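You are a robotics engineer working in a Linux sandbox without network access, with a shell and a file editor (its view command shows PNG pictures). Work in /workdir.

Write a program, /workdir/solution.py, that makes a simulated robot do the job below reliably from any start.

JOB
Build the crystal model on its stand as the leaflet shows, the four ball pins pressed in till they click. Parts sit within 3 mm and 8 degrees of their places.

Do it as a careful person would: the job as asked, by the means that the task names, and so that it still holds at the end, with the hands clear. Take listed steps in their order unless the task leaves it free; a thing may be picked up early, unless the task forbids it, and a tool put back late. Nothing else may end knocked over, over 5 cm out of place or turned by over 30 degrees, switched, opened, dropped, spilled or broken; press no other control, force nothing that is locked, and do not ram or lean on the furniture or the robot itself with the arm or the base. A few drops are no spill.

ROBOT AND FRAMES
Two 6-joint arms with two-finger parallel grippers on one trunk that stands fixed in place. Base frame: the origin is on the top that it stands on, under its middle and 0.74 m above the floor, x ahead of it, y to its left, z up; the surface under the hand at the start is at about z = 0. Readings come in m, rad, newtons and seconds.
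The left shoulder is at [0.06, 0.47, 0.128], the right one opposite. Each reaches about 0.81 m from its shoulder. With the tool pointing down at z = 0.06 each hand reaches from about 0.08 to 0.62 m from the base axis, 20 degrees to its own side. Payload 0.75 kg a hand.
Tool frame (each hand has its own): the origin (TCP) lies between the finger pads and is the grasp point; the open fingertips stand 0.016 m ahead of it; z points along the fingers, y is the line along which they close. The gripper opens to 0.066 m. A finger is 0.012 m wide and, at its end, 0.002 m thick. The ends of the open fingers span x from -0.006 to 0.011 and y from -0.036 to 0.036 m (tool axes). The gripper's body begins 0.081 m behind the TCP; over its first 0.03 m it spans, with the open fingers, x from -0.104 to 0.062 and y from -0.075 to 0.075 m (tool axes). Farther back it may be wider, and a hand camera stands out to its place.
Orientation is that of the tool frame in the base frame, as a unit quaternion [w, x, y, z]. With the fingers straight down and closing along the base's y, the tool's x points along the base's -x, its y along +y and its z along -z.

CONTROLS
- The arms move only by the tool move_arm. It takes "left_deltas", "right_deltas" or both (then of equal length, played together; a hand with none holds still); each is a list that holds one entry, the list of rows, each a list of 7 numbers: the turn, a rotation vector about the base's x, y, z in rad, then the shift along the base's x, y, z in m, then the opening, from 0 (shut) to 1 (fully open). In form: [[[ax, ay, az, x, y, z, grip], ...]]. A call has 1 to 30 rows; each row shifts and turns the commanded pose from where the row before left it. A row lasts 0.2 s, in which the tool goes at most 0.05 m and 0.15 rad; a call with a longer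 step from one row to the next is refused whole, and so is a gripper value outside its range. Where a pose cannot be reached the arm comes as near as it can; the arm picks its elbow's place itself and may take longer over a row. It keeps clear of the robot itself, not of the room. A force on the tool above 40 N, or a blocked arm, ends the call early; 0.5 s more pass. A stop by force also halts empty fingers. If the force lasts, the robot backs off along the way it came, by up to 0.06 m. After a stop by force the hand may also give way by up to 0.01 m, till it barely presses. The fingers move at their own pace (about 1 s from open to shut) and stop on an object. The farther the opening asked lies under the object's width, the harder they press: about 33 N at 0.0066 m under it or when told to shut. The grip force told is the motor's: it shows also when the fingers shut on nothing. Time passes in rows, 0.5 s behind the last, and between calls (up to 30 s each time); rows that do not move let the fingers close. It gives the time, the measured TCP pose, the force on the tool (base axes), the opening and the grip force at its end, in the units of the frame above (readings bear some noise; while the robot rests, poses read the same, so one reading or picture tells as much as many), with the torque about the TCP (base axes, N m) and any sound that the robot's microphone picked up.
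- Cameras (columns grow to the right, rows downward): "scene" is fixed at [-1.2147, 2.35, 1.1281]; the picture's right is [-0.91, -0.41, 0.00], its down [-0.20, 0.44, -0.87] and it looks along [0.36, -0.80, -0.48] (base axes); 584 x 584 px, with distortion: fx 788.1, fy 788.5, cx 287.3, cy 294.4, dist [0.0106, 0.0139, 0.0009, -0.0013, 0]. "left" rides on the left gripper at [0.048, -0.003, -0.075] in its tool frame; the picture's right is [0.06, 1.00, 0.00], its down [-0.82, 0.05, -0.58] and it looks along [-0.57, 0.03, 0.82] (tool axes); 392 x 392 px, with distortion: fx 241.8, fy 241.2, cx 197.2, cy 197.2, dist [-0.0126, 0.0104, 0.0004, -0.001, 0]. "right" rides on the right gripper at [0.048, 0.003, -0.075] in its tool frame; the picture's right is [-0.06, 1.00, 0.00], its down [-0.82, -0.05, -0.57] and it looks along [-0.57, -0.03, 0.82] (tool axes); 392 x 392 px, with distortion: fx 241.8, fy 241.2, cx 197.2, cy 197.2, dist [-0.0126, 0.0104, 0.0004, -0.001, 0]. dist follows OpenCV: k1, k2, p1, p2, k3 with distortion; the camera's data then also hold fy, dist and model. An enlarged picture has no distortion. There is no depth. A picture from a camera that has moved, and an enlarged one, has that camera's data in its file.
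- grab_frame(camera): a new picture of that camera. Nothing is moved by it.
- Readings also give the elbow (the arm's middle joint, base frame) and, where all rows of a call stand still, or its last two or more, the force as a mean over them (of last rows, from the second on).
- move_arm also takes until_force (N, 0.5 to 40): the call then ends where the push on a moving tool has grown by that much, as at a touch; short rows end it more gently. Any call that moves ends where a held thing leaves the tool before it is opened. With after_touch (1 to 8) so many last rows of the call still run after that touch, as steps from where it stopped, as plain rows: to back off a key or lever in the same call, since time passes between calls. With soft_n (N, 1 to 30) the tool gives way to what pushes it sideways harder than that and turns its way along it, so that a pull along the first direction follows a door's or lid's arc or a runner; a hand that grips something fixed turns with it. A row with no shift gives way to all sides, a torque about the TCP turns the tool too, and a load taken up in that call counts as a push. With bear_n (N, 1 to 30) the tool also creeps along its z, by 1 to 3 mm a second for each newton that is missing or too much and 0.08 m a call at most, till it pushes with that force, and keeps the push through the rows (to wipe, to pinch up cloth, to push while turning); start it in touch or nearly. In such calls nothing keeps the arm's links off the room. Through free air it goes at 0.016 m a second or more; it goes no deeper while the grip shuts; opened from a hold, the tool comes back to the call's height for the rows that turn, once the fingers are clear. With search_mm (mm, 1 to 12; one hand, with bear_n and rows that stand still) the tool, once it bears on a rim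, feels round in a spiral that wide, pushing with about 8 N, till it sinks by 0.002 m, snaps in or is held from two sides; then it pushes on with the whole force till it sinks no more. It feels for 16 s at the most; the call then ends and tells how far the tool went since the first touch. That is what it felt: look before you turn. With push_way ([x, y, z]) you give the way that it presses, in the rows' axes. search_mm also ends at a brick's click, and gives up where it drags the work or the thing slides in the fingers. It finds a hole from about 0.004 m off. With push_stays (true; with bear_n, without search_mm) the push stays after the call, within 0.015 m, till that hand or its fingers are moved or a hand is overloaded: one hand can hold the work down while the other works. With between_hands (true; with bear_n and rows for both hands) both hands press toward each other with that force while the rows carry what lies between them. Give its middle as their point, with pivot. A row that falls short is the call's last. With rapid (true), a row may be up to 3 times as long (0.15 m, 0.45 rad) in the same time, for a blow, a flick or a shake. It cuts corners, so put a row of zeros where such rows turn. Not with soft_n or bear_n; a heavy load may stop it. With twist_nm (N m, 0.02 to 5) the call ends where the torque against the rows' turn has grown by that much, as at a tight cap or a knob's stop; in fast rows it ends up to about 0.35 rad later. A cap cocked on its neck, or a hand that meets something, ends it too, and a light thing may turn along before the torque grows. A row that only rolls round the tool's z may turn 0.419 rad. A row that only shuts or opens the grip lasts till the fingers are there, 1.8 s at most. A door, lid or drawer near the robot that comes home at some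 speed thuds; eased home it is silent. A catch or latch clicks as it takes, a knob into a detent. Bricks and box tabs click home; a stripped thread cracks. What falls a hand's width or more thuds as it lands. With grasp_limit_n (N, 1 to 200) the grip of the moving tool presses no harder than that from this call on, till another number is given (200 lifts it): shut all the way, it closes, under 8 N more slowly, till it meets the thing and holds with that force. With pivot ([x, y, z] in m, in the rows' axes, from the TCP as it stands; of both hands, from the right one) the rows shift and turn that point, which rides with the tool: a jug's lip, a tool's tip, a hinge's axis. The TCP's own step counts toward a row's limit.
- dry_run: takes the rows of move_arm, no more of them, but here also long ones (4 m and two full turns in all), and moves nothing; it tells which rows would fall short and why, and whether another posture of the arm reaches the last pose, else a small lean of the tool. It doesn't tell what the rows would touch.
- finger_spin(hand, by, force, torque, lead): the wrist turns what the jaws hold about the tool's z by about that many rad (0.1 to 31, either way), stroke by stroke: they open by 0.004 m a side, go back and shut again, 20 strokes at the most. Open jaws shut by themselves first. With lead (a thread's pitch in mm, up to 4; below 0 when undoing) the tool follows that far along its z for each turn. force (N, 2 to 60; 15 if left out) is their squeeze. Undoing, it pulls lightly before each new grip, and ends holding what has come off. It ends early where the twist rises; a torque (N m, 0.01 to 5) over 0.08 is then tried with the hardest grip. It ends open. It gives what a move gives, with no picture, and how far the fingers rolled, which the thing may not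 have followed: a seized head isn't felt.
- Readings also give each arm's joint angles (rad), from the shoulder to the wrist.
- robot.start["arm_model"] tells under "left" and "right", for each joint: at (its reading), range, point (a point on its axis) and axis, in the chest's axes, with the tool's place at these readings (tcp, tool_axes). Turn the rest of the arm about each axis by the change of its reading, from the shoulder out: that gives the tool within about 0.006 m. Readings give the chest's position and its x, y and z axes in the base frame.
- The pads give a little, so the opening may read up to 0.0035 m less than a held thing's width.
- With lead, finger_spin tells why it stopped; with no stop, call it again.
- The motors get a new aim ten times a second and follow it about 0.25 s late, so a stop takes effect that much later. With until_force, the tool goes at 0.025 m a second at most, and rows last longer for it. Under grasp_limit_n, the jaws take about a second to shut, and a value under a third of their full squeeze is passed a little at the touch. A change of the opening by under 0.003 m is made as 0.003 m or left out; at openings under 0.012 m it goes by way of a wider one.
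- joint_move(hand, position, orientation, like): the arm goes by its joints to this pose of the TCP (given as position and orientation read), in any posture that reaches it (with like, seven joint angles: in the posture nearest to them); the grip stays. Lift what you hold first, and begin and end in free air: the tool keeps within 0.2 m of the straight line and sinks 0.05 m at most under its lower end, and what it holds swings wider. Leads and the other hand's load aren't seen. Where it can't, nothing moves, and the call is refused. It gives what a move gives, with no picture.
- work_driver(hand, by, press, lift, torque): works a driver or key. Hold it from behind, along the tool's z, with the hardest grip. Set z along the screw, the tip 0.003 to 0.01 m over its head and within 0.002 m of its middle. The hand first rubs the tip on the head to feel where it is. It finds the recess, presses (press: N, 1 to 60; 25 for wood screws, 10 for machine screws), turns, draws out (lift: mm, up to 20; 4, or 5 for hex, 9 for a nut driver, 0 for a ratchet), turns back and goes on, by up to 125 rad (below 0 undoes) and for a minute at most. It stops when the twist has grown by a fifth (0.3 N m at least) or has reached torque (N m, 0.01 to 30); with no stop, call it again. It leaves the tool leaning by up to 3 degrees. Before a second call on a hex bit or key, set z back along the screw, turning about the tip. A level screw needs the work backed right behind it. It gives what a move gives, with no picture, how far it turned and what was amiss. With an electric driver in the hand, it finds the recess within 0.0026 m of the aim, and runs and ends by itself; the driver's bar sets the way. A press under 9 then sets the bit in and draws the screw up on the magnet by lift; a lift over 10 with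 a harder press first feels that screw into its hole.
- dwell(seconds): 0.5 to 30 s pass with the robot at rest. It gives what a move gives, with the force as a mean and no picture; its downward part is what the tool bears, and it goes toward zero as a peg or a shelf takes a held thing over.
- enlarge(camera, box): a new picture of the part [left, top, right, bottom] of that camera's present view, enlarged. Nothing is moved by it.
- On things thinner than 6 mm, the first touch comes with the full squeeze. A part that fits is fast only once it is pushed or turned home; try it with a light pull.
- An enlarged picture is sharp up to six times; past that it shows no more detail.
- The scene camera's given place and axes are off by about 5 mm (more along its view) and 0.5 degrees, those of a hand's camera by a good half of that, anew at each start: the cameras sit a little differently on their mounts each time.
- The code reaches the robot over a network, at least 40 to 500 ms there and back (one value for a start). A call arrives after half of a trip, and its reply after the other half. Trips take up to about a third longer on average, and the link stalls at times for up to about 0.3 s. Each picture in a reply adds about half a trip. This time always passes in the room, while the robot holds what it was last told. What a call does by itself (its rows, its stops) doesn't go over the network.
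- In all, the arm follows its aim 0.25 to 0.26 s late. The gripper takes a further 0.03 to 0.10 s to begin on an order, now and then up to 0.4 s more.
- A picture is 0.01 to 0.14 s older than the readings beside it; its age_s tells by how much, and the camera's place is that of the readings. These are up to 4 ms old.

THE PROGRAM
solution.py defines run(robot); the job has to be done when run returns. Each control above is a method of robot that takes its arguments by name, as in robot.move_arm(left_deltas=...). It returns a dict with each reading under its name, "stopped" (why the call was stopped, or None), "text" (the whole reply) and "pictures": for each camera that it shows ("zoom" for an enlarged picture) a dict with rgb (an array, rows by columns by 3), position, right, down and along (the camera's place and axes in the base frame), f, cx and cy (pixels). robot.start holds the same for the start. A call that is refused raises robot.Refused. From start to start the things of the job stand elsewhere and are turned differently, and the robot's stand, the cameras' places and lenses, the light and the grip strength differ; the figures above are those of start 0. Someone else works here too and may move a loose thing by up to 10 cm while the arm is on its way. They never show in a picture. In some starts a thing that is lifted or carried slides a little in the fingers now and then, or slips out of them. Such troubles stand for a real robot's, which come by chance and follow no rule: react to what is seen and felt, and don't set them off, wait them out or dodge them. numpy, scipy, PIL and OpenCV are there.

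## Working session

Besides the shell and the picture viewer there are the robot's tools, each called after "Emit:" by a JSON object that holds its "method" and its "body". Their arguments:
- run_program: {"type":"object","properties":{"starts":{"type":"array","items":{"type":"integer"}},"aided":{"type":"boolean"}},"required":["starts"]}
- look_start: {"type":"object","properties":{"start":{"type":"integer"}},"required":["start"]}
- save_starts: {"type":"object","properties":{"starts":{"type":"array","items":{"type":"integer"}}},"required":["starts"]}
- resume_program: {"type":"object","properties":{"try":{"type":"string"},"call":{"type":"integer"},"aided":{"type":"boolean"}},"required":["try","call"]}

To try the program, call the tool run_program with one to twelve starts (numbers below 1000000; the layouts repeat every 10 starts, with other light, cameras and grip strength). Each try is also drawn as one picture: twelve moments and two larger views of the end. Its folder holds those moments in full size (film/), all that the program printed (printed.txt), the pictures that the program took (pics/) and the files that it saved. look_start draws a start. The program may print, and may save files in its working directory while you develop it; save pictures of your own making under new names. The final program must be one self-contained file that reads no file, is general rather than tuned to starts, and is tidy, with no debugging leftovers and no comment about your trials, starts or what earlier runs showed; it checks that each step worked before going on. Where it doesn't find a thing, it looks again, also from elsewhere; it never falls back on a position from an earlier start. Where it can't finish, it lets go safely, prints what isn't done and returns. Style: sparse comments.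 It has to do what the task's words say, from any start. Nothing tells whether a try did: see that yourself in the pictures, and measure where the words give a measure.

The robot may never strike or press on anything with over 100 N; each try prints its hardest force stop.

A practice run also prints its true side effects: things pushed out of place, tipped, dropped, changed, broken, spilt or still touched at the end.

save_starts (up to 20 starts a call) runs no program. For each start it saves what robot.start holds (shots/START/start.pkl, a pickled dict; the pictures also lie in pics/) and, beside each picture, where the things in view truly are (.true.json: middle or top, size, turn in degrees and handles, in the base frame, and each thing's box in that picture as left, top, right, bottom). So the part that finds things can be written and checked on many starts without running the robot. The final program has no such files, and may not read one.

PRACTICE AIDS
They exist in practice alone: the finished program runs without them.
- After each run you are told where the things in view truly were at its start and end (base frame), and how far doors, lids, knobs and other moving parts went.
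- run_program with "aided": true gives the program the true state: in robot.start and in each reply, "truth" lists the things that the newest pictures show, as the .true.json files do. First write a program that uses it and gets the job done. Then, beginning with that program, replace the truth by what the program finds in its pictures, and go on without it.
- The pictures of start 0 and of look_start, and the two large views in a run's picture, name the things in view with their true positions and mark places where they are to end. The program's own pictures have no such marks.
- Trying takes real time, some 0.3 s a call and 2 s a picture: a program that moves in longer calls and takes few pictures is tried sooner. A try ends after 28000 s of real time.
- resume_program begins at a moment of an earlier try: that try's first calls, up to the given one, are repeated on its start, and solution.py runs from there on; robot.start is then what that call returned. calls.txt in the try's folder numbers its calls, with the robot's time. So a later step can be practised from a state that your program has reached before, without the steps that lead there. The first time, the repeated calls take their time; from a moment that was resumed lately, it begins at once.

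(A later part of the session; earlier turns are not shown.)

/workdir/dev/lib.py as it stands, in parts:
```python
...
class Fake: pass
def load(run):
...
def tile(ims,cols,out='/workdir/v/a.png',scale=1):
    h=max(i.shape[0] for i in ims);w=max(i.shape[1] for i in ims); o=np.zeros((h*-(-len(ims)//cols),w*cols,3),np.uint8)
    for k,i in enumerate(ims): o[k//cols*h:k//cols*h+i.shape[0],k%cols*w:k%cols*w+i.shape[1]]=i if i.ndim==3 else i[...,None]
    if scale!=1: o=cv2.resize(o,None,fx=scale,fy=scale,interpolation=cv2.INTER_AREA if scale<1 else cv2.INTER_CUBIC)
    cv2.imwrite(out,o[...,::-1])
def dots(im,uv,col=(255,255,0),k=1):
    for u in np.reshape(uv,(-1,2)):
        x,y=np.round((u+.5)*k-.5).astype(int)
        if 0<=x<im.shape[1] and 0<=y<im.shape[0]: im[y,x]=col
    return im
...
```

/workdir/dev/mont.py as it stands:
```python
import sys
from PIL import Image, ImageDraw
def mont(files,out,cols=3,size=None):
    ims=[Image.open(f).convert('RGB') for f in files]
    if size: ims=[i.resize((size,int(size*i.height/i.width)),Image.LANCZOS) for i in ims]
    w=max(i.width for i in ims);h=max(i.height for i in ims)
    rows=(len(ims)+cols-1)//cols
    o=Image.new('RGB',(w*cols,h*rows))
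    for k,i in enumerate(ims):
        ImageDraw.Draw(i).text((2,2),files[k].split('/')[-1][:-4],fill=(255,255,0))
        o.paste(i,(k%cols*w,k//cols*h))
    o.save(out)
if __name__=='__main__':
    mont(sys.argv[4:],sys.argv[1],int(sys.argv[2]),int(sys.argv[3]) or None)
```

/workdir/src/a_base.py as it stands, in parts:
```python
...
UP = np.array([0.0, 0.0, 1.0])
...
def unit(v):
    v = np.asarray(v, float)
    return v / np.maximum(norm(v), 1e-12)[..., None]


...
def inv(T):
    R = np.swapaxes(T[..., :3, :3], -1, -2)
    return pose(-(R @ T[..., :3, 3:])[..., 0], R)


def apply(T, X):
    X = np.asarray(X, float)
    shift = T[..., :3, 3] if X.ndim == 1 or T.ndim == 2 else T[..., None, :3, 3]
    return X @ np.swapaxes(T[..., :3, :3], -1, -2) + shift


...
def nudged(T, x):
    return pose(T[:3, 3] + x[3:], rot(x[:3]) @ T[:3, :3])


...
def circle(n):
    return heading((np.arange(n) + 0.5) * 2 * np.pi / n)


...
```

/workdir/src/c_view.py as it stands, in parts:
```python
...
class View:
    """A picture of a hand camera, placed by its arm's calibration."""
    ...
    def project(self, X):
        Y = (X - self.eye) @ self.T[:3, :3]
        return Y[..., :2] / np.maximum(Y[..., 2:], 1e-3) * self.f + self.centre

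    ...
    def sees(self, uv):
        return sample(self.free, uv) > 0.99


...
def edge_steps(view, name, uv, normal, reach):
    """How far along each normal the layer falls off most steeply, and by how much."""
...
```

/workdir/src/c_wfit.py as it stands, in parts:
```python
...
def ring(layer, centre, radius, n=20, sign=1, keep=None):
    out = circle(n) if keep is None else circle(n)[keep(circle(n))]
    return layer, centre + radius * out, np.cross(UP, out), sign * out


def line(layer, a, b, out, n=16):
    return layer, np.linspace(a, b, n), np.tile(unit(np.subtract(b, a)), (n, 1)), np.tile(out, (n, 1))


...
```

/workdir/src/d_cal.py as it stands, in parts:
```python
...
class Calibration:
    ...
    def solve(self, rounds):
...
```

```bash
cd /workdir && cat src/c_view.py src/c_wfit.py
```

```text
# ---------------------------------------------------------------- pictures

class View:
    """A picture of a hand camera, placed by its arm's calibration."""

    def __init__(self, arm, picture):
        self.arm, self.q, self.gap, self.rgb = arm, arm.q, arm.gap, picture["rgb"]
        self.f, self.centre = picture["f"], np.array([picture["cx"], picture["cy"]])
        axes = np.array([picture["right"], picture["down"], picture["along"]]).T
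        self.reading = pose(picture["position"], rot(rotvec(axes)))
        self.layers = {}
        self.place()
        self.free = np.ones(self.rgb.shape[:2], np.float32)
        for side in (-1, 1):
            self.hide(apply(arm.tool_at(self.q), (FINGER_HULL + [0, self.gap / 2, 0]) * [1, side, 1]))

    def place(self):
        self.T = self.arm.camera_at(self.q, self.reading)
        self.eye = self.T[:3, 3]

    def hide(self, X):
        cv2.fillConvexPoly(self.free, cv2.convexHull(self.project(X).clip(-3e4, 3e4).astype(np.int32)), 0)

    def project(self, X):
        Y = (X - self.eye) @ self.T[:3, :3]
        return Y[..., :2] / np.maximum(Y[..., 2:], 1e-3) * self.f + self.centre

    def rays(self, uv):
        return unit(np.concatenate([(uv - self.centre) / self.f, np.ones_like(uv[..., :1])], -1))

    def layer(self, name, blur=0.7):
        """An image in which the named material stands out bright."""
        if (name, blur) not in self.layers:
            green, warm, light = shades(self.rgb, blur)
            layer = LAYERS[name](green - self.arm.cast[0], warm - self.arm.cast[1], light)
            self.layers[name, blur] = layer.astype(np.float32)
        return self.layers[name, blur]

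    def sees(self, uv):
        return sample(self.free, uv) > 0.99


LAYERS = {
    "green": lambda green, warm, light: green - 0.5 * np.maximum(warm, 0),
    "red": lambda green, warm, light: -green,
    "warm": lambda green, warm, light: warm,
    "light": lambda green, warm, light: light,
    "dark": lambda green, warm, light: -light,
    "wood": lambda green, warm, light: 0.5 * warm - green,
    "brass": lambda green, warm, light: green + 0.3 * warm + 0.3 * light,
}


def shades(rgb, blur):
    r, g, b = cv2.split(np.log(cv2.GaussianBlur(rgb.astype(np.float32), (0, 0), blur) + 8))
    return g - (r + b) / 2, r - b, (r + g + b) / 3


def colour_cast(views):
    """How far the table's green is tinted in these pictures."""
    green, warm, _ = np.concatenate([np.reshape(shades(view.rgb[:140], 2), (3, -1)) for view in views], 1)
    count, greens, warms = np.histogram2d(green, warm, (28, 35), ((0.06, 0.34), (-0.3, 0.4)))
    i, j = np.unravel_index(ndimage.gaussian_filter(count, 1.5).argmax(), count.shape)
    return greens[i] - 0.175, warms[j] + 0.01


def sample(image, uv):
    points = uv.reshape(-1, 2).astype(np.float32)
    grid = np.pad(points, ((0, -len(points) % 1024), (0, 0))).reshape(-1, 1024, 2)
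    values = cv2.remap(image, grid, None, cv2.INTER_LINEAR).reshape((-1,) + image.shape[2:])
    return values[:len(points)].reshape(uv.shape[:-1] + image.shape[2:])


def edge_steps(view, name, uv, normal, reach):
    """How far along each normal the layer falls off most steeply, and by how much."""
    s = np.arange(-np.ceil(reach) - 2, np.ceil(reach) + 2.1, 0.5)
    profile = sample(view.layer(name), uv[:, None] + s[:, None] * normal[:, None])
    fall, s = profile[:, :-6] - profile[:, 6:], s[3:-3]
    k = np.argmax(fall * np.exp(-0.5 * (s / reach) ** 2), 1)
    step, fall, window = s[k], fall[np.arange(len(k)), k], np.arange(-2.5, 2.6, 0.5)
    for _ in range(2):
        line = uv[:, None] + (step[:, None] + window)[..., None] * normal[:, None]
        colours = sample(view.rgb, line).astype(float)
        rise = np.sum(np.diff(colours, axis=1) * (colours[:, -1:] - colours[:, :1]), -1).clip(0) ** 2 + 1e-6
        step = step + rise @ (window[1:] - 0.25) / rise.sum(1)
    return step, fall * view.sees(line[:, 0]) * view.sees(line[:, -1])


def cone_through(rays):
    n = np.linalg.lstsq(rays, np.ones(len(rays)), rcond=None)[0]
    return unit(n), np.arccos(min(1 / norm(n), 1 - 1e-9))


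def find_balls(view, colour):
    """Round things of a colour, each as its direction in the camera's frame and its angular radius."""
    level = {"green": 0.45, "red": 0.26}[colour]
    layer, rng, found = view.layer(colour), np.random.default_rng(0), []
    mask = cv2.morphologyEx((layer > level).astype(np.uint8), cv2.MORPH_OPEN, np.ones((3, 3)))
    for contour in cv2.findContours(mask, cv2.RETR_EXTERNAL, cv2.CHAIN_APPROX_NONE)[0]:
        rays = view.rays(contour[:, 0].astype(float))
        for _ in range(3):
            if len(rays) < 0.1 * view.f:
                break
            a, b, c = rays[rng.integers(len(rays), size=(3, 200))]
            axes = unit(np.cross(b - a, c - a))
            axes *= np.sign(axes[:, 2:])
            halves = angle(axes, a)
            slack = (0.8 / view.f + 0.015 * halves)[:, None]
            miss = np.arccos(np.clip(axes @ rays.T, -1, 1)) - halves[:, None]
            best = np.argmax((np.abs(miss) < slack).sum(1) * (halves > 0.02) * (halves < 0.3))
            if not 0.02 < halves[best] < 0.3:
                break
            ball = refine_ball(view, colour, level, *cone_through(rays[np.abs(miss[best]) < slack[best]]))
            if ball and all(angle(ball[0], axis) > 0.5 * half for axis, half in found):
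                found.append(ball)
            rays = rays[miss[best] > 2 * slack[best]]
    return found


def refine_ball(view, colour, level, axis, half):
    def rim(scale):
        directions = (circle(72) * np.sin(scale * half) + UP * np.cos(scale * half)) @ swing(UP, axis).T
        return directions[:, :2] / directions[:, 2:] * view.f + view.centre

    for _ in range(2):
        if not 0.015 < half < 0.35:
            return None
        uv, normal = rim(1), unit(rim(1.01) - rim(1))
        step, fall = edge_steps(view, colour, uv, normal, 2 + 0.03 * half * view.f)
        rays = view.rays(uv + step[:, None] * normal)[fall > 0.05]
        for slack in (3, 1.5, 1):
            if len(rays) < 28:
                return None
            axis, half = cone_through(rays)
            rays = rays[np.abs(angle(rays, axis) - half) < slack * (0.6 / view.f + 0.006 * half)]
    inside = np.r_[rim(0.8), rim(0.5)]
    inside = inside[view.sees(inside)]
    return (axis, half) if len(inside) > 50 and np.mean(sample(view.layer(colour), inside) > 0.8 * level) > 0.6 else None


def top_view(views, name, z, low, high, cell=0.002):
    """The layer as seen on the level z, indexed by x and y; nan where no picture shows it."""
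    x, y = np.meshgrid(np.arange(low[0], high[0], cell), np.arange(low[1], high[1], cell), indexing="ij")
    X, stack = np.stack([x, y, np.full_like(x, z)], -1), []
    for view in views:
        uv = view.project(X)
        stack.append(np.where(view.sees(uv), sample(view.layer(name), uv), np.inf))
    stack = np.sort(stack, 0)
    count = np.isfinite(stack).sum(0)
    return np.where(count > 0, np.take_along_axis(stack, (count // 2)[None], 0)[0], np.nan), X


# ---------------------------------------------------------------- outlines
# An outline is a list of (layer, points, tangents, outward directions) in a thing's own frame.

def ring(layer, centre, radius, n=20, sign=1, keep=None):
    out = circle(n) if keep is None else circle(n)[keep(circle(n))]
    return layer, centre + radius * out, np.cross(UP, out), sign * out


def line(layer, a, b, out, n=16):
    return layer, np.linspace(a, b, n), np.tile(unit(np.subtract(b, a)), (n, 1)), np.tile(out, (n, 1))


def flanks(layer, eye, radius, z0, z1, n=16):
    bearing, wide = np.arctan2(eye[1], eye[0]), np.arccos(min(radius / (norm(eye[:2]) + 1e-9), 1))
    sides = heading(bearing + np.array([-wide, wide])) if wide > 0.3 else []
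    return [line(layer, radius * out + z0 * UP, radius * out + z1 * UP, out, n) for out in sides]


def ends(layer, eye, radius, half):
    """The arcs of a cylinder's two ends that belong to its silhouette."""
    return [ring(layer, s * half * UP, radius, 28, keep=lambda out: (out @ eye > radius) != (s * eye[2] > half))
            for s in (-1, 1)]


def limb(layer, eye, radius, clear=1.0, n=64):
    tip = radius / norm(eye)
    out = (circle(n) * np.sqrt(max(1 - tip * tip, 0)) + tip * UP) @ swing(UP, eye).T
    out = out[np.abs(out[:, 2]) <= clear]
    return layer, radius * out, np.cross(unit(eye), out), out


def traced(view, outline, T, solids):
    """The outline's points that this picture shows, with their pixels and outward normals."""
    for layer, X, tangent, out in outline(apply(inv(T), view.eye)):
        uv, along, outward = (view.project(apply(T, X + 1e-4 * d)) for d in (0, tangent, out))
        normal = unit(along - uv)[:, ::-1] * [1, -1]
        normal *= np.sign(np.sum(normal * (outward - uv), 1))[:, None]
        X = apply(T, X)
        shown = view.sees(uv) & ~hidden(view.eye, X, solids)
        if shown.any():
            yield layer, X[shown], uv[shown], normal[shown]


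def hidden(eye, X, solids):
    if solids is None or not len(solids) or not len(X):
        return np.zeros(len(X), bool)
    ray, to = unit(X - eye), solids[:, :3] - eye
    depth = ray @ to.T
    return np.any((norm(to) ** 2 - depth ** 2 < solids[:, 3] ** 2) & (depth > 0)
                  & (depth < norm(X - eye)[:, None] - 0.004), 1)


class Fit:
    """Moves an outline onto the edges in the pictures, starting from a pose known to within a spread."""

    def __init__(self, outline, T, views, spread, reach=0.004, solids=None):
        start, prior = T, np.diag(1 / np.asarray(spread, float) ** 2)
        for scale in (1, 1, 0.6, 0.6, 0.35, 0.2, 0, 0):
            H, g, self.points, self.hits = np.zeros((6, 6)), np.zeros(6), 0, {}
            for view in views:
                for layer, X, uv, normal in traced(view, outline, T, solids):
                    depth = (X - view.eye) @ view.T[:3, 2]
                    pixels = max(2.5, scale * reach * view.f / depth.mean(), 0.0004 * view.f / depth.mean())
                    step, fall = edge_steps(view, layer, uv, normal, pixels)
                    plane = np.c_[normal * view.f, -np.sum(normal * (uv - view.centre), 1)] @ view.T[:3, :3].T
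                    J = np.c_[np.cross(X - T[:3, 3], plane), plane] / depth[:, None]
                    w = np.clip(fall / 0.08 - 0.3, 0, 1) / (1 + (step / (0.45 * pixels)) ** 2) ** 2
                    H += J.T @ (J * w[:, None]) / (0.5 * pixels) ** 2
                    g += J.T @ (w * step) / (0.5 * pixels) ** 2
                    self.points += len(X)
                    self.hits[layer] = self.hits.get(layer, 0) + int(np.sum(w > 0.25))
            T = nudged(T, np.linalg.solve(H + prior, g - prior @ offset(T, start)))
        self.T, self.information = T, H
        self.support = sum(self.hits.values()) / max(self.points, 25)


def best_patch(image, X, weight, reach, yaws):
    """Where, and at which yaw, a pattern (+1 inside, -1 around it) fits a top view best."""
    cell = X[1, 0, 0] - X[0, 0, 0]
    k = np.arange(-int(reach / cell), int(reach / cell) + 1) * cell
    grid = np.stack(np.meshgrid(k, k, indexing="ij"), -1)
    known, values = np.isfinite(image).astype(np.float32), np.nan_to_num(image).astype(np.float32)
    best = (-np.inf, None)
    for yaw in yaws:
        kernel, score, share = weight(*np.moveaxis(grid @ about(2, yaw)[:2, :2], -1, 0)), 0, 1
        for sign in (1, -1):
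            part = (kernel * sign > 0).astype(np.float32)
            total, count = (cv2.filter2D(a, -1, part / part.sum(), borderType=cv2.BORDER_CONSTANT)
                            for a in (values, known))
            score, share = score + sign * total / np.maximum(count, 0.05), np.minimum(share, count)
        score = score * np.sqrt(share.clip(0)) * (share > 0.2)
        i, j = np.unravel_index(score.argmax(), score.shape)
        if score[i, j] > best[0]:
            best = (score[i, j], flat(*X[i, j, :2], yaw))
    return best


def rectangle(a, b, band=0.01):
    def weight(x, y):
        d = np.maximum(np.abs(x) - a, np.abs(y) - b)
        return -np.sign(d) * (np.abs(d) < band)
    return weight, np.hypot(a + band, b + band)
```

```bash
cd /workdir && cat src/d_cal.py dev/lib.py dev/rec.py dev/t.py; tail -80 runs/007_start20/solution.py
```

```text
# ---------------------------------------------------------------- calibration

class Calibration:
    """Fits an arm's joint, base and camera errors so that its pictures agree on the balls and the stand."""

    def __init__(self, arm):
        self.arm, self.views, self.found = arm, [], []
        self.colours, self.places, self.sightings = [], np.zeros((0, 3)), []
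        self.stands, self.stand_sightings = np.zeros((0, 3)), []

    def add(self, view):
        self.views.append(view)
        self.found.append([(colour, *ball) for colour in RADIUS for ball in find_balls(view, colour)])
        self.match(view, self.found[-1], 0.16)
        self.solve(4)

    def match(self, view, balls, doubt):
        centres = [view.eye + view.T[:3, :3] @ axis * RADIUS[colour] / np.sin(half) for colour, axis, half in balls]
        keep = [i for i, c in enumerate(centres) if -0.02 - 0.3 * doubt < c[2] < 0.12 + 0.2 * doubt]
        expected = unit((self.places - view.eye) @ view.T[:3, :3])
        pairs = [(i, k, balls[i][1] - expected[k]) for i in keep for k, colour in enumerate(self.colours)
                 if colour == balls[i][0] and norm(balls[i][1] - expected[k]) < doubt + 0.03
                 and abs(np.log(norm(centres[i] - view.eye) / norm(self.places[k] - view.eye))) < 0.12 + 0.4 * doubt]
        shifts = [np.zeros(3)] + [d for _, _, d in pairs if norm(d) < doubt]
        shift = max(shifts, key=lambda s: len({i for i, _, d in pairs if norm(d - s) < 0.035}) - norm(s) / 0.09)
        for i in keep:
            miss, k = min([(norm(d - shift), k) for j, k, d in pairs if j == i], default=(1, 0))
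            if miss > 0.03 + 0.1 * doubt:
                k = len(self.colours)
                self.colours.append(balls[i][0])
                self.places = np.r_[self.places, [centres[i]]]
            self.sightings.append((view, k, *balls[i][1:]))

    def rematch(self):
        self.colours, self.places, self.sightings = [], np.zeros((0, 3)), []
        for view, balls in zip(self.views, self.found):
            self.match(view, balls, 0.0)
        self.solve(8)

    def add_stand(self, view, T, information):
        state = np.r_[T[:2, 3], np.arctan2(T[1, 0], T[0, 0])]
        if not len(self.stands) or norm((state - self.stands[-1]) * [1, 1, 0.1]) > 0.012:
            self.stands = np.r_[self.stands, [state]]
        spread = np.linalg.inv(information + np.eye(6)) + np.diag([0.0015] * 3 + [0.0002] * 3) ** 2
        self.stand_sightings.append((view, len(self.stands) - 1, inv(view.T) @ T,
                                     np.linalg.inv(np.linalg.cholesky(spread))))
        self.solve(4)

    def solve(self, rounds):
        arm, n = self.arm, len(CAL_SPREAD)
        m = n + self.places.size
        for turn in range(rounds):
            H, g = np.eye(m + self.stands.size) * 10.0, np.zeros(m + self.stands.size)
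            tolerance = max(2.5, 40 / 3 ** turn)

            def add(columns, J, r, scale=tolerance):
                w = 1 / (1 + r @ r / scale ** 2)
                H[np.ix_(columns, columns)] += w * J.T @ J
                g[columns] += w * J.T @ r

            add(np.arange(n), np.diag(1 / CAL_SPREAD), arm.cal / CAL_SPREAD, np.inf)
            twists = {view: arm.camera_twists(view.q) for view in self.views}

            def moves(view, X):
                return twists[view][3:] + np.cross(twists[view][:3].T, X).T

            for k, X in enumerate(self.places):
                add([n + 3 * k + 2], np.array([[1 / 0.006]]), np.array([(X[2] - 0.02) / 0.006]), 1.5)
            for view, k, axis, half in self.sightings:
                ray, far = view.T[:3, :3] @ axis, RADIUS[self.colours[k]] / np.sin(half)
                W = swing(UP, ray).T / (far * np.array([[0.0015], [0.0015], [0.04]]))
                add(np.r_[:n, n + 3 * k:n + 3 * k + 3], W @ np.c_[moves(view, self.places[k]), -np.eye(3)],
                    W @ (view.eye + far * ray - self.places[k]))
            for view, k, seen, W in self.stand_sightings:
                T = view.T @ seen
                J = np.c_[np.r_[twists[view][:3], moves(view, T[:3, 3])], -np.eye(6)[:, [3, 4, 2]]]
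                add(np.r_[:n, m + 3 * k:m + 3 * k + 3], W @ J, W @ offset(T, flat(*self.stands[k])), 2 * tolerance)
            step = -np.linalg.solve(H, g)
            arm.cal = arm.cal + step[:n]
            self.places = self.places + step[n:m].reshape(-1, 3)
            self.stands = self.stands + step[m:].reshape(-1, 3)
            for view in self.views:
                view.place()
import glob,pickle,sys,time
for f in sorted(glob.glob('/workdir/src/*.py')): exec(compile(open(f).read(),f,'exec'))
np.set_printoptions(precision=2,suppress=True,linewidth=200)
def unpack(p): return dict(p,rgb=cv2.imdecode(p['rgb'],1))
class Fake: pass
def load(run):
    log=pickle.load(open(f'/workdir/runs/{run}/log.pkl','rb')); r=Fake(); r.start=log[0][2]
    arms={s:Arm(r,s) for s in('left','right')}; views=[]
    for n,(name,kw,rep) in enumerate(log):
        if name=='move_arm':
            for a in arms.values(): a.read(rep)
        if name=='enlarge' and kw['camera']!='scene':
            v=View(arms[kw['camera']],unpack(rep['pictures']['zoom'])); v.truth=rep.get('truth'); v.n=n; views.append(v)
    for a in arms.values():
        V=[v for v in views if v.arm is a][:13]
        if V: a.cast=colour_cast(V)
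    return arms,views,log
def tile(ims,cols,out='/workdir/v/a.png',scale=1):
    h=max(i.shape[0] for i in ims);w=max(i.shape[1] for i in ims); o=np.zeros((h*-(-len(ims)//cols),w*cols,3),np.uint8)
    for k,i in enumerate(ims): o[k//cols*h:k//cols*h+i.shape[0],k%cols*w:k%cols*w+i.shape[1]]=i if i.ndim==3 else i[...,None]
    if scale!=1: o=cv2.resize(o,None,fx=scale,fy=scale,interpolation=cv2.INTER_AREA if scale<1 else cv2.INTER_CUBIC)
    cv2.imwrite(out,o[...,::-1])
def dots(im,uv,col=(255,255,0),k=1):
    for u in np.reshape(uv,(-1,2)):
        x,y=np.round((u+.5)*k-.5).astype(int)
        if 0<=x<im.shape[1] and 0<=y<im.shape[0]: im[y,x]=col
    return im
def label(im,t):
    cv2.putText(im,str(t),(2,12),0,.42,(255,255,0),1); return im
def grey(a,lo,hi): return np.clip((np.nan_to_num(a,nan=lo)-lo)/(hi-lo)*255,0,255).astype(np.uint8)


import pickle, time, traceback
class Rec:
    def __init__(s, robot):
        s.r = robot; s.start = robot.start; s.Refused = robot.Refused; s.log = [('start', {}, s.pack(robot.start))]; s.n = 0
    def pack(s, r):
        r = dict(r); r['pictures'] = {k: dict(p, rgb=cv2.imencode('.png', p['rgb'], [cv2.IMWRITE_PNG_COMPRESSION, 1])[1]) for k, p in r.get('pictures', {}).items()}
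        return r
    def __getattr__(s, name):
        def f(**kw):
            r = getattr(s.r, name)(**kw); s.n += 1
            s.log.append((name, kw, s.pack(r)))
            if r.get('truth'): s.truth = r['truth']
            extra = [l for l in r['text'].split('\n') if not l.startswith(('left_', 'right_', 'clock', 'chest')) and 'allow a turn' not in l]
            if name == 'move_arm' and (extra or r['stopped']): print('   call', s.n, r['stopped'], extra)
            return r
        return f
    def save(s):
        pickle.dump(s.log, open('log.pkl', 'wb'))
from lib import *
ims=[];D=[]
for s in range(20,30):
    arms,views,log=load(f'007_start{s}'); t=time.time()
    for a in arms.values():
        C=Calibration(a); V=[v for v in views if v.arm is a]
        for v in V[:13]: v.place(); C.add(v)
        C.rematch()
        im,X=top_view(V[:13],'wood',.018,(.05,-.3),(.6,.3)); lt,_=top_view(V[:13],'light',.018,(.05,-.3),(.6,.3))
        sc,T=best_patch(im.clip(-.1,.4),X,*rectangle(.075,.075),np.radians(np.arange(0,90,3)))
        sup=[]
        for v in V[13:]:
            v.place(); C.add(v)
            F=Fit(stand_outline,T,[v],[.02,.02,.03,.006,.006,.006],.01); sup.append(F.support)
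            if F.support>.5: C.add_stand(v,F.T,F.information); T=flat(*C.stands[-1])
        C.rematch()
        e=np.array([offset(v.T@seen,flat(*C.stands[k])) for v,k,seen,W in C.stand_sightings])*1000
        tip=np.array([apply(v.T@seen,[0,0,.15])-apply(flat(*C.stands[k]),[0,0,.15]) for v,k,seen,W in C.stand_sightings])*1000
        print(s,a.side,round(sc,2),np.array(sup),len(C.stands),np.sqrt((e**2).mean(0)),np.sqrt((tip**2).mean(0)))
        D+=[(v,v.T@seen) for v,k,seen,W in C.stand_sightings]
        if s in(20,21,28) :
            for v,k,seen,W in C.stand_sightings[2:3]:
                im=cv2.resize(v.rgb,None,fx=1.6,fy=1.6,interpolation=cv2.INTER_CUBIC)
                for l,X,uv,n in traced(v,stand_outline,v.T@seen,None): dots(im,uv,(0,255,255),1.6)
                ims.append(im)
tile(ims,3)
for v,T in D: v.layers={}; v.arm.robot=None
pickle.dump([(dict(v.__dict__,arm=v.arm.cast),T) for v,T in D],open('stand.pkl','wb'))
        """Moves through joint readings, with commands that lead them by the sag and the friction."""
        knots = np.array([self.q, *path])
        lead = np.clip(np.diff(knots, axis=0) / 0.002, -1, 1) * FRICTION
        knots = np.array([self.command, *(knots[1:] - SAG * self.gravity(knots[1:]) + lead)])
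        self.steer(knots, step, rest)
        if np.abs(self.q - path[-1]).max() > 0.07:
            self.sync()
            raise Halt(f"the {self.side} arm fell short")

    def steer(self, knots, step, rest):
        fine = np.concatenate([np.linspace(a, b, 24, endpoint=False) for a, b in zip(knots, knots[1:])] + [knots[-1:]])
        T = self.chain(fine)[0]
        cost = np.maximum.reduce([norm(np.diff(T[:, :3, 3], axis=0)) / step, norm(deltas(T)[:, :3]) / 0.135,
                                  np.abs(np.diff(fine, axis=0)).max(1) / 0.2]) + 1e-9
        run = np.r_[0, np.cumsum(cost)]
        marks = np.linspace(0, run[-1], int(np.ceil(run[-1])) + 1)
        if len(marks) > 3:
            marks = np.unique(np.r_[marks, 0.35 * marks[1], run[-1] - marks[1] * np.array([0.4, 0.1])])
        commands = np.stack([np.interp(marks, run, joint) for joint in fine.T], -1)
        self.command = knots[-1]
        self.send(np.r_[deltas(self.chain(commands)[0]), np.zeros((rest, 6))])

    def set_gap(self, gap, **options):
        self.grip = np.clip(gap / FULL_GAP, 0, 1)
        self.send(np.zeros((2, 6)), **options)


def deltas(T):
    return np.c_[rotvec(T[1:, :3, :3] @ np.swapaxes(T[:-1, :3, :3], 1, 2)), np.diff(T[:, :3, 3], axis=0)]


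import pickle, time, traceback
class Rec:
    def __init__(s, robot):
        s.r = robot; s.start = robot.start; s.Refused = robot.Refused; s.log = [('start', {}, s.pack(robot.start))]; s.n = 0
    def pack(s, r):
        r = dict(r); r['pictures'] = {k: dict(p, rgb=cv2.imencode('.png', p['rgb'], [cv2.IMWRITE_PNG_COMPRESSION, 1])[1]) for k, p in r.get('pictures', {}).items()}
        return r
    def __getattr__(s, name):
        def f(**kw):
            r = getattr(s.r, name)(**kw); s.n += 1
            s.log.append((name, kw, s.pack(r)))
            if r.get('truth'): s.truth = r['truth']
            extra = [l for l in r['text'].split('\n') if not l.startswith(('left_', 'right_', 'clock', 'chest')) and 'allow a turn' not in l]
            if name == 'move_arm' and (extra or r['stopped']): print('   call', s.n, r['stopped'], extra)
            return r
        return f
    def save(s):
        pickle.dump(s.log, open('log.pkl', 'wb'))
def run(robot):
    robot=Rec(robot)
    try: main(robot)
    except Exception: traceback.print_exc(); print(traceback.format_exc())
    robot.save()
def posture(arm,yaw,r,z,pitch,side,roll):
    T=pose(arm.shoulder*[1,1,0]+r*heading(arm.sign*yaw)+z*UP,about(2,arm.sign*yaw)@np.diag([-1.,1,-1]))
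    return arm.joints_for(T)[0]+[0,0,0,side,pitch,roll]
def main(robot):
    arms=[Arm(robot,s) for s in('left','right')]
    S=np.array([t for t in robot.start['truth'] if 'stand' in t['name']][0]['centre'])
    for a in arms: a.follow([a.joints_for(shifted(a.tool(),[0,0,.03])@pose([.03,0.03*-a.sign,0]))[0],posture(a,0,.3,.28,0,0,0)])
    rng=np.random.default_rng(0)
    for a in arms:
        for P in [(-.45,.3,.26,0,0,1.4),(-.1,.36,.26,0,.2,1.5),(.25,.3,.24,.2,-.1,1.6),(.55,.38,.28,-.15,.1,1.4),(.85,.3,.25,0,0,1.7),(1.2,.3,.26,.1,-.2,1.4),
                  (1.2,.24,.24,.25,0,.4),(.6,.22,.26,.3,0,-.3),(1.2,.32,.27,0,0,-1.4),(.9,.4,.25,-.1,.2,-1.6),(.55,.3,.24,0,-.2,-1.4),(.2,.38,.27,.1,0,-1.7),(-.2,.3,.24,-.2,.1,-1.5)]:
            q=posture(a,*P); a.follow([q]); robot.enlarge(camera=a.side,box=[0,0,392,392])
        Q=[]
        az0=np.arctan2(*(S-a.shoulder)[1::-1])
        for daz,lean,roll in [(0,0,-.5),(.6,.5,-2.2),(-.5,.6,-2.6),(0,.8,-2.7),(0,.3,-1.5),(0,.2,.6),(0,.3,1.6),(.5,.6,2.6),(0,.85,2.7),(-.6,.5,2.2)]:
            for k in range(300):
                e=rng.normal(size=3)*k*.002
                R=about(2,az0+daz+e[0])@about(1,-lean+e[1])@about(2,roll+e[2])@np.diag([-1.,1,-1])
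                T=pose(S*[1,1,0]+[0,0,.03]-R@(np.array([.048,0,-.075])+.28*np.array([-.24,0,.97])),R)
                q,ok=a.joints_for(T)
                if ok and T[2,3]>.19: Q.append(q); break
        for q in sorted(Q,key=lambda q:q[5]):
            up=np.array([0,-.12,0,0,0,0])
            a.follow([a.q+up,q+up,q]); robot.enlarge(camera=a.side,box=[86,0,306,220])
            print(((a.q-q)*1000).round(),end=' ')
        a.follow([a.q+up,posture(a,0,.3,.28,0,0,0)])
```

View /workdir/start0/pics/000_scene.png

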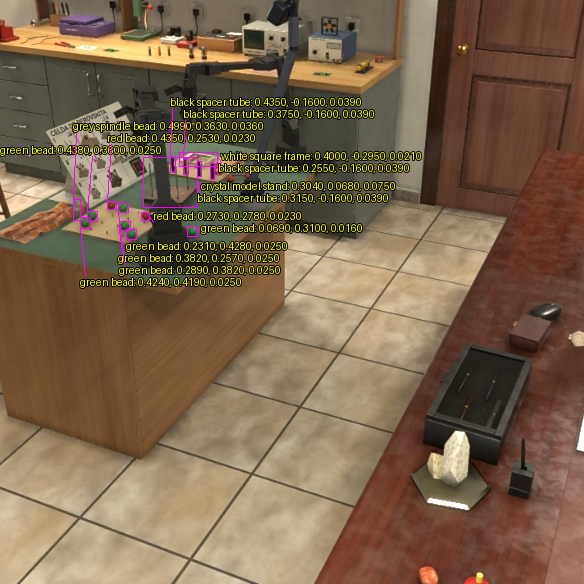

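```bash
cd /workdir && ls shots/0 shots/0/pics runs/006_start0/pics | head -80; python3 -c "
import json
d=json.load(open('shots/0/pics/000_scene.true.json'))
for t in (d if isinstance(d,list) else d['things']): print(t)
"
```

```text
runs/006_start0/pics:
000_left.json
000_left.png
000_right.json
000_right.png
000_scene.json
000_scene.png
002_right.json
002_right.png
003_zoom.json
003_zoom.png
004_zoom.json
004_zoom.png
007_right.json
007_right.png
008_zoom.json
008_zoom.png
009_zoom.json
009_zoom.png
012_right.json
012_right.png
013_zoom.json
013_zoom.png
014_zoom.json
014_zoom.png
019_left.json
019_left.png
020_zoom.json
020_zoom.png
023_left.json
023_left.png
024_zoom.json
024_zoom.png
027_left.json
027_left.png
028_zoom.json
028_zoom.png
031_left.json
031_left.png
032_zoom.json
032_zoom.png
033_zoom.json
033_zoom.png
034_zoom.json
034_zoom.png
039_left.json
039_left.png
040_zoom.json
040_zoom.png
043_left.json
043_left.png
044_zoom.json
044_zoom.png

shots/0:
pics
start.pkl

shots/0/pics:
000_left.json
000_left.png
000_left.true.json
000_right.json
000_right.png
000_right.true.json
000_scene.json
000_scene.png
000_scene.true.json
{'name': 'crystal model stand', 'centre': [0.304, 0.068, 0.075], 'size': [0.15, 0.15, 0.151], 'yaw': 99.0, 'tilt': 0, 'foot_top_z': [0.0, 0.151], 'box': [143, 157, 197, 207]}
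{'name': 'green bead', 'centre': [0.069, 0.31, 0.016], 'size': [0.034, 0.034, 0.032], 'yaw': 148.0, 'tilt': 0, 'foot_top_z': [0.0, 0.032], 'box': [187, 226, 197, 236]}
{'name': 'green bead', 'centre': [0.231, 0.428, 0.025], 'size': [0.034, 0.034, 0.032], 'yaw': -65.0, 'tilt': 0, 'foot_top_z': [0.009, 0.041], 'box': [126, 229, 136, 239]}
{'name': 'green bead', 'centre': [0.382, 0.257, 0.025], 'size': [0.034, 0.034, 0.032], 'yaw': -173.0, 'tilt': 0, 'foot_top_z': [0.009, 0.041], 'box': [118, 203, 128, 212]}
{'name': 'red bead', 'centre': [0.273, 0.278, 0.023], 'size': [0.03, 0.03, 0.027], 'yaw': -146.0, 'tilt': 0, 'foot_top_z': [0.009, 0.036], 'box': [141, 212, 149, 220]}
{'name': 'green bead', 'centre': [0.289, 0.382, 0.025], 'size': [0.034, 0.034, 0.032], 'yaw': -72.0, 'tilt': 0, 'foot_top_z': [0.009, 0.041], 'box': [119, 221, 130, 230]}
{'name': 'green bead', 'centre': [0.278, 0.171, 0.017], 'size': [0.034, 0.034, 0.032], 'yaw': 127.0, 'tilt': 147, 'foot_top_z': [-0.009, 0.043]}
{'name': 'green bead', 'centre': [0.424, 0.419, 0.025], 'size': [0.034, 0.034, 0.032], 'yaw': -177.0, 'tilt': 0, 'foot_top_z': [0.009, 0.041], 'box': [80, 217, 90, 228]}
{'name': 'green bead', 'centre': [0.438, 0.36, 0.025], 'size': [0.034, 0.034, 0.032], 'yaw': 71.0, 'tilt': 0, 'foot_top_z': [0.009, 0.041], 'box': [87, 211, 97, 221]}
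{'name': 'red bead', 'centre': [0.435, 0.253, 0.023], 'size': [0.03, 0.03, 0.027], 'yaw': -136.0, 'tilt': 0, 'foot_top_z': [0.009, 0.036], 'box': [107, 201, 116, 209]}
{'name': 'grey spindle bead', 'centre': [0.499, 0.363, 0.036], 'size': [0.024, 0.024, 0.073], 'yaw': 85.0, 'tilt': 0, 'foot_top_z': [0.0, 0.073], 'box': [73, 199, 80, 220]}
{'name': 'black spacer tube', 'centre': [0.255, -0.16, 0.039], 'size': [0.014, 0.014, 0.06], 'yaw': -90.0, 'tilt': 0, 'foot_top_z': [0.009, 0.069], 'box': [210, 163, 214, 179]}
{'name': 'black spacer tube', 'centre': [0.315, -0.16, 0.039], 'size': [0.014, 0.014, 0.06], 'yaw': -90.0, 'tilt': 0, 'foot_top_z': [0.009, 0.069], 'box': [197, 161, 201, 176]}
{'name': 'black spacer tube', 'centre': [0.375, -0.16, 0.039], 'size': [0.014, 0.014, 0.06], 'yaw': -90.0, 'tilt': 0, 'foot_top_z': [0.009, 0.069], 'box': [183, 158, 188, 174]}
{'name': 'black spacer tube', 'centre': [0.435, -0.16, 0.039], 'size': [0.014, 0.014, 0.06], 'yaw': -90.0, 'tilt': 0, 'foot_top_z': [0.009, 0.069], 'box': [170, 157, 175, 172]}
{'name': 'white square frame', 'centre': [0.4, -0.295, 0.021], 'size': [0.116, 0.116, 0.008], 'yaw': -90.0, 'tilt': 0, 'foot_top_z': [0.017, 0.025], 'box': [179, 152, 217, 166]}
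```

```bash
cd /workdir && python3 dev/mont.py v/a.png 4 392 runs/006_start0/pics/{002_right,003_zoom,004_zoom,007_right,008_zoom,009_zoom,012_right,013_zoom,019_left,020_zoom,023_left,024_zoom,027_left,028_zoom,031_left,033_zoom}.png
```

```text
(no output)
```

View /workdir/v/a.png

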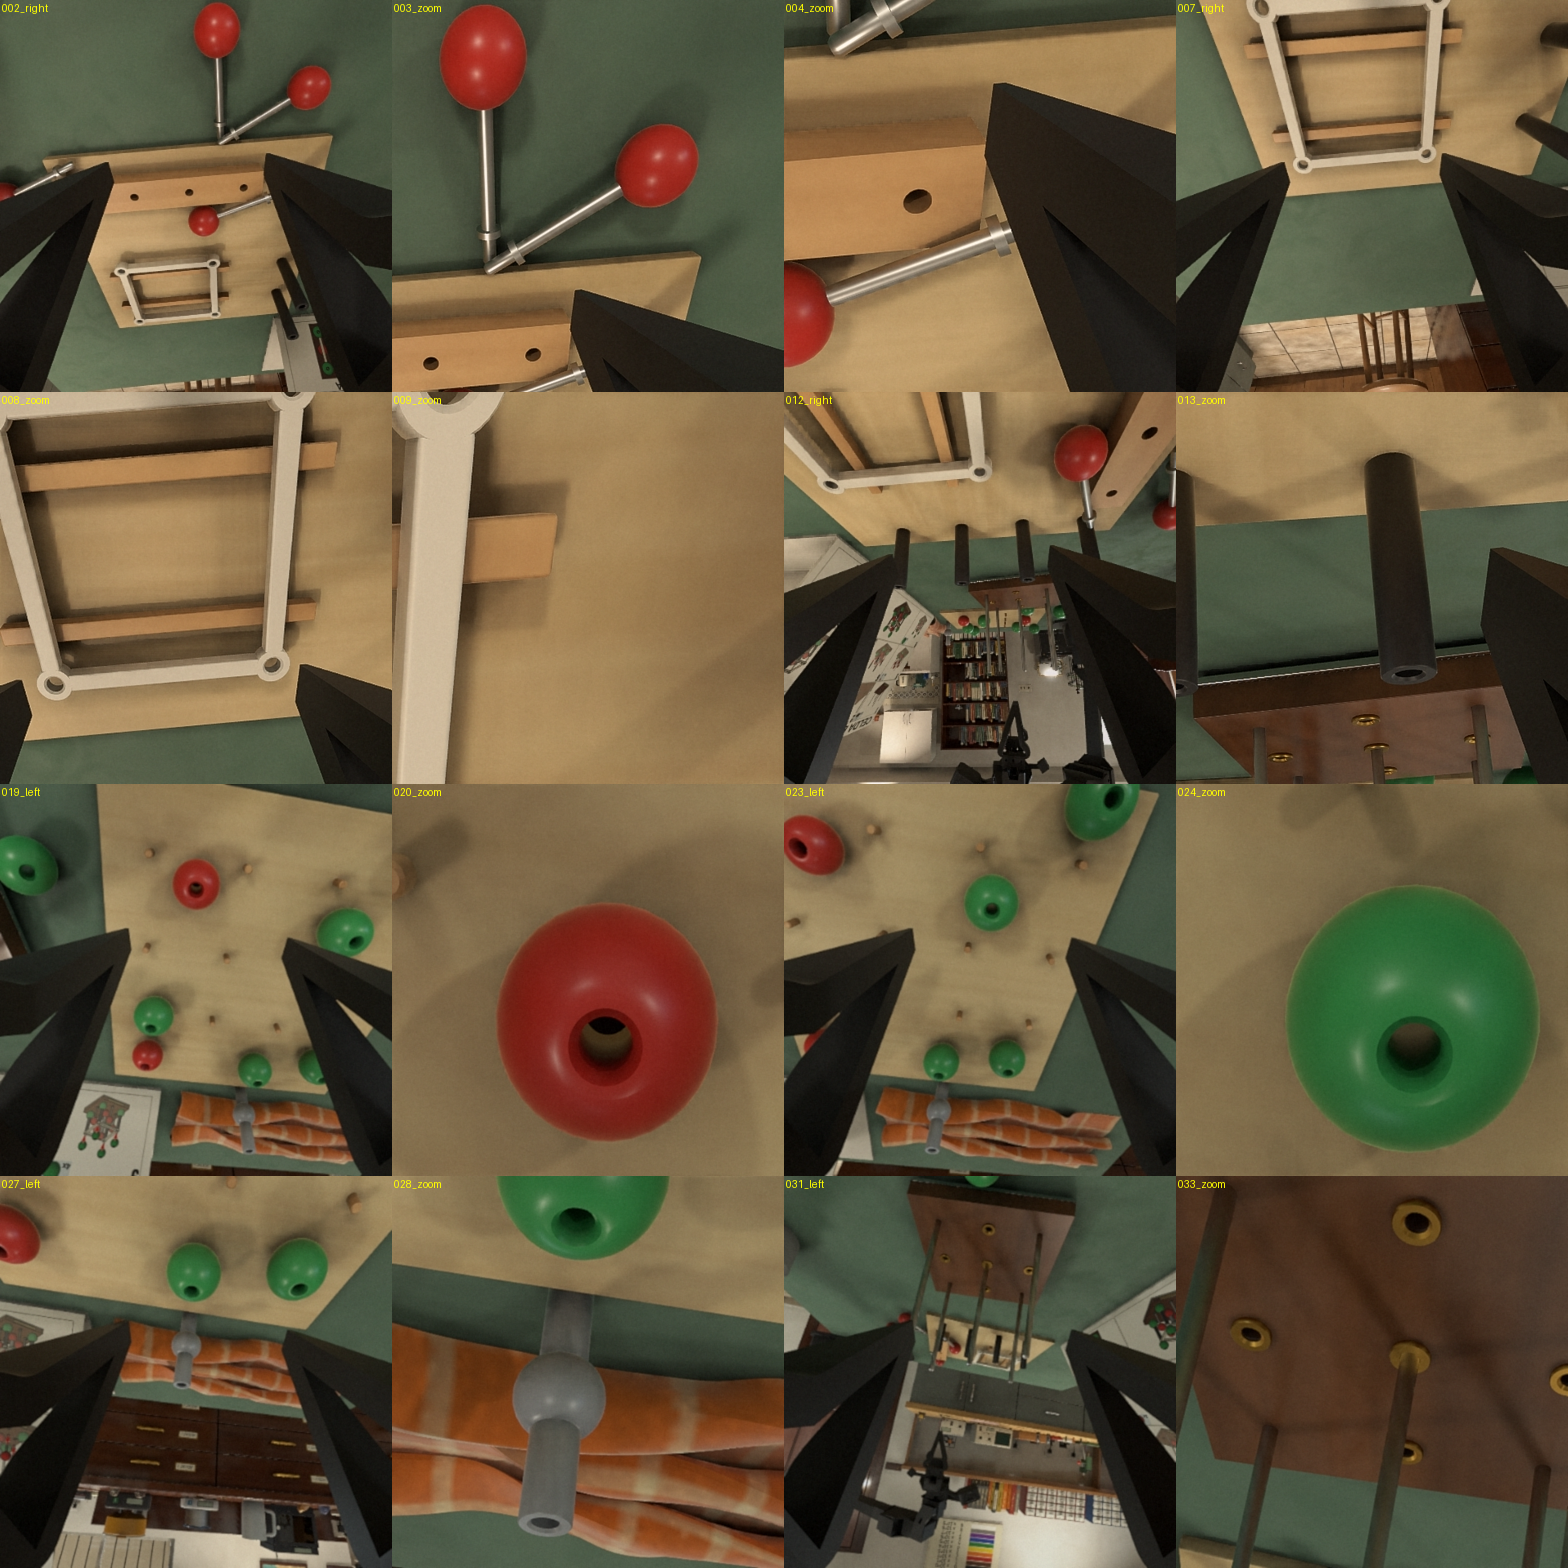

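```bash
cd /workdir/dev && cat > t5.py <<'E'
from lib import *
D=pickle.load(open('stand.pkl','rb')); V=[]
for d,T in D:
    v=View.__new__(View); v.__dict__=d; a=Fake(); a.cast=d['arm']; v.arm=a; V.append((v,T))
print(len(V))
ims=[]
for v,T in V[::17][:8]:
    for c in [*CORNERS,np.zeros(3)]:
        uv=v.project(apply(T,c+.151*UP))
        if v.sees(uv[None])[0] and len(ims)<24:
            M=np.array([[5,0,100-5*uv[0]],[0,5,100-5*uv[1]]]); im=cv2.warpAffine(v.rgb,M,(200,200),flags=cv2.INTER_CUBIC)
            P=v.project(apply(T,c+.151*UP+circle(20)*.0025))*5+M[:,2]
            ims.append(dots(im,P,(0,255,255)))
tile(ims,6)
E
python3 t5.py
```

```text
168
```

View /workdir/v/a.png

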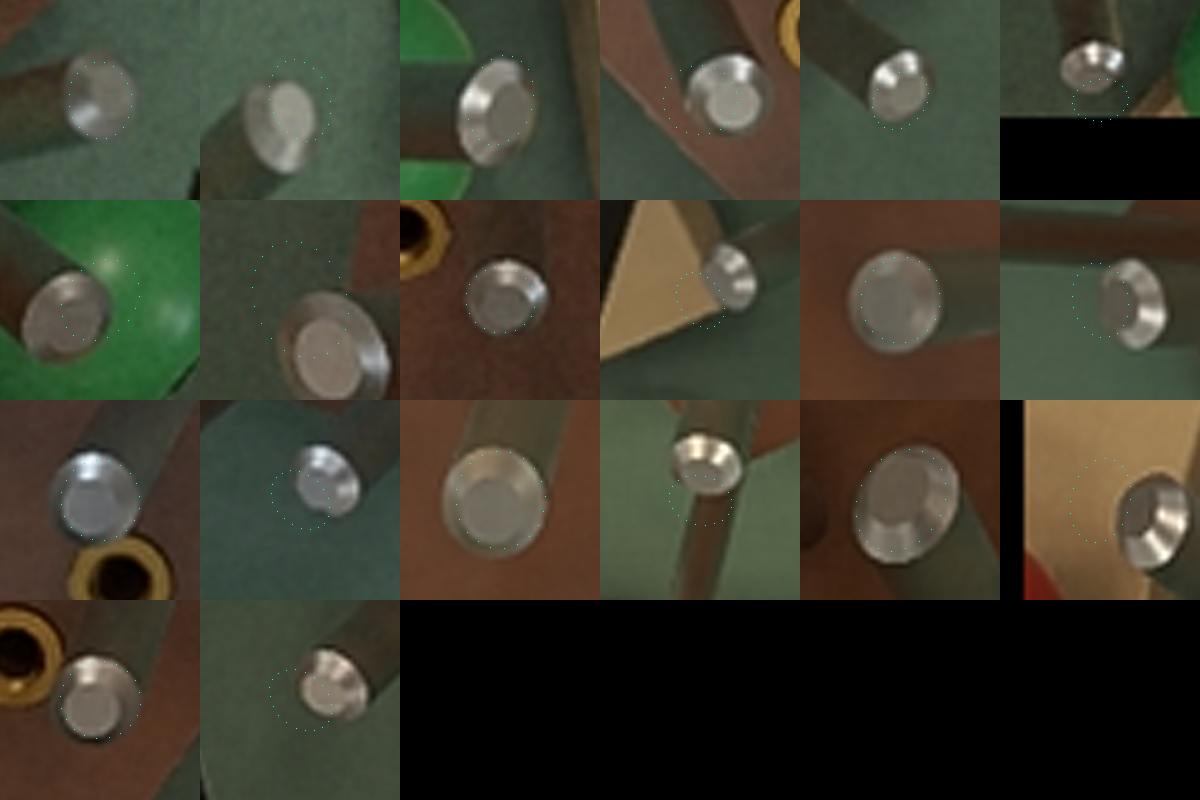

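```bash
cd /workdir/dev && cat > geofit.py <<'E'
from lib import *
def geofit(outline,G,keys,groups,spread,rounds=((.003,)*2+(.0015,)*2+(0,)*3),solids=None):
    """groups: list of [views,T]; fits G[keys] and the poses"""
    for reach in rounds:
        n=len(keys); H=np.eye(n)*1e4; g=np.zeros(n); per=[]; res={}
        for grp in groups:
            views,T=grp; A=np.zeros((6+n,6+n)); b=np.zeros(6+n); A[:6,:6]=np.diag(1/np.array(spread)**2)
            for view in views:
                eye=apply(inv(T),view.eye); base=outline(eye); ds=[]
                for k in keys:
                    G[k]+=1e-7; ds.append(outline(eye)); G[k]-=1e-7
                for i,(layer,X,tan,out) in enumerate(base):
                    if not len(X): continue
                    uv,al,ou=(view.project(apply(T,X+1e-4*d)) for d in (0,tan,out))
                    normal=unit(al-uv)[:,::-1]*[1,-1]; normal*=np.sign(np.sum(normal*(ou-uv),1))[:,None]
                    Y=apply(T,X); depth=(Y-view.eye)@view.T[:3,2]
                    if not view.sees(uv).any(): continue
                    px=max(2.5,max(reach,.0004)*view.f/depth.mean())
                    step,fall=edge_steps(view,layer,uv,normal,px)
                    plane=np.c_[normal*view.f,-np.sum(normal*(uv-view.centre),1)]@view.T[:3,:3].T/depth[:,None]
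                    J=np.c_[np.cross(Y-T[:3,3],plane),plane,np.array([np.sum(((d[i][1]-X)/1e-7)@T[:3,:3].T*plane,1) for d in ds]).T]
                    w=np.clip(fall/.08-.3,0,1)/(1+(step/(.45*px))**2)**2/(.5*px)**2
                    A+=J.T@(J*w[:,None]); b+=J.T@(w*step); res.setdefault(layer,[]).extend((step*depth/view.f)[fall>.06])
            Ai=np.linalg.inv(A[:6,:6]); H+=A[6:,6:]-A[6:,:6]@Ai@A[:6,6:]; g+=b[6:]-A[6:,:6]@Ai@b[:6]; per.append((Ai,A[:6,6:],b[:6]))
        d=np.linalg.solve(H,g)
        for k,x in zip(keys,d): G[k]+=x
        for grp,(Ai,B,b) in zip(groups,per): grp[1]=nudged(grp[1],Ai@(b-B@d))
        print({k:round(float(G[k]*1000),2) for k in keys},{l:round(float(np.median(np.abs(r))*1000),3) for l,r in res.items()})
E
cat > t5.py <<'E'
from geofit import *
D=pickle.load(open('stand.pkl','rb')); V=[]
for d,T in D:
    v=View.__new__(View); v.__dict__=d; a=Fake(); a.cast=d['arm']; v.arm=a; V.append([[v],T])
GEO.update(tip=.149,mid=.147,col=.006,colz=.02)
def outline(eye):
    G=GEO
    parts = [ring("brass", c + G['sockz'] * UP, G['sock'],keep=lambda o:o@(eye-c)<0.03) for c in SOCKETS]+[ring("brass",G['colz']*UP,G['col'],keep=lambda o:o@eye<0.03)]
    parts += [ring("dark", c + G['sockz'] * UP, G['bore']) for c in SOCKETS]
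    parts += [ring("light", c + G['tip'] * UP, G['tipr']) for c in CORNERS]+[ring("light", G['mid'] * UP, G['tipr'])]
    for out in SOCKETS / 0.05:
        along, z = 0.07 * np.cross(UP, out), G['deck']
        if out @ eye < 0.075: parts.append(line("wood", G['half'] * out - along + z * UP, G['half'] * out + along + z * UP, out))
    return parts
geofit(outline,GEO,['sock','sockz','tip','mid','tipr','half','col','colz','bore'],V,[.05]*3+[.01]*3)
E
python3 t5.py
```

```text
{'sock': 6.36, 'sockz': 19.58, 'tip': 145.8, 'mid': 144.92, 'tipr': 2.47, 'half': 75.06, 'col': 6.19, 'colz': 20.46, 'bore': 3.37} {'brass': 0.416, 'dark': 0.512, 'light': 0.723, 'wood': 0.453}
{'sock': 6.39, 'sockz': 19.54, 'tip': 144.42, 'mid': 144.13, 'tipr': 2.57, 'half': 74.98, 'col': 6.18, 'colz': 20.42, 'bore': 3.45} {'brass': 0.214, 'dark': 0.257, 'light': 0.42, 'wood': 0.15}
{'sock': 6.39, 'sockz': 19.54, 'tip': 144.1, 'mid': 144.09, 'tipr': 2.68, 'half': 74.95, 'col': 6.16, 'colz': 20.56, 'bore': 3.47} {'brass': 0.193, 'dark': 0.254, 'light': 0.3, 'wood': 0.119}
{'sock': 6.38, 'sockz': 19.55, 'tip': 143.99, 'mid': 144.07, 'tipr': 2.74, 'half': 74.94, 'col': 6.16, 'colz': 20.61, 'bore': 3.49} {'brass': 0.185, 'dark': 0.252, 'light': 0.217, 'wood': 0.105}
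{'sock': 6.38, 'sockz': 19.56, 'tip': 143.94, 'mid': 144.04, 'tipr': 2.78, 'half': 74.93, 'col': 6.16, 'colz': 20.62, 'bore': 3.5} {'brass': 0.18, 'dark': 0.25, 'light': 0.176, 'wood': 0.103}
{'sock': 6.38, 'sockz': 19.57, 'tip': 143.91, 'mid': 144.03, 'tipr': 2.8, 'half': 74.93, 'col': 6.16, 'colz': 20.61, 'bore': 3.5} {'brass': 0.177, 'dark': 0.251, 'light': 0.16, 'wood': 0.101}
{'sock': 6.37, 'sockz': 19.58, 'tip': 143.91, 'mid': 144.02, 'tipr': 2.82, 'half': 74.92, 'col': 6.16, 'colz': 20.59, 'bore': 3.51} {'brass': 0.174, 'dark': 0.249, 'light': 0.152, 'wood': 0.102}
```

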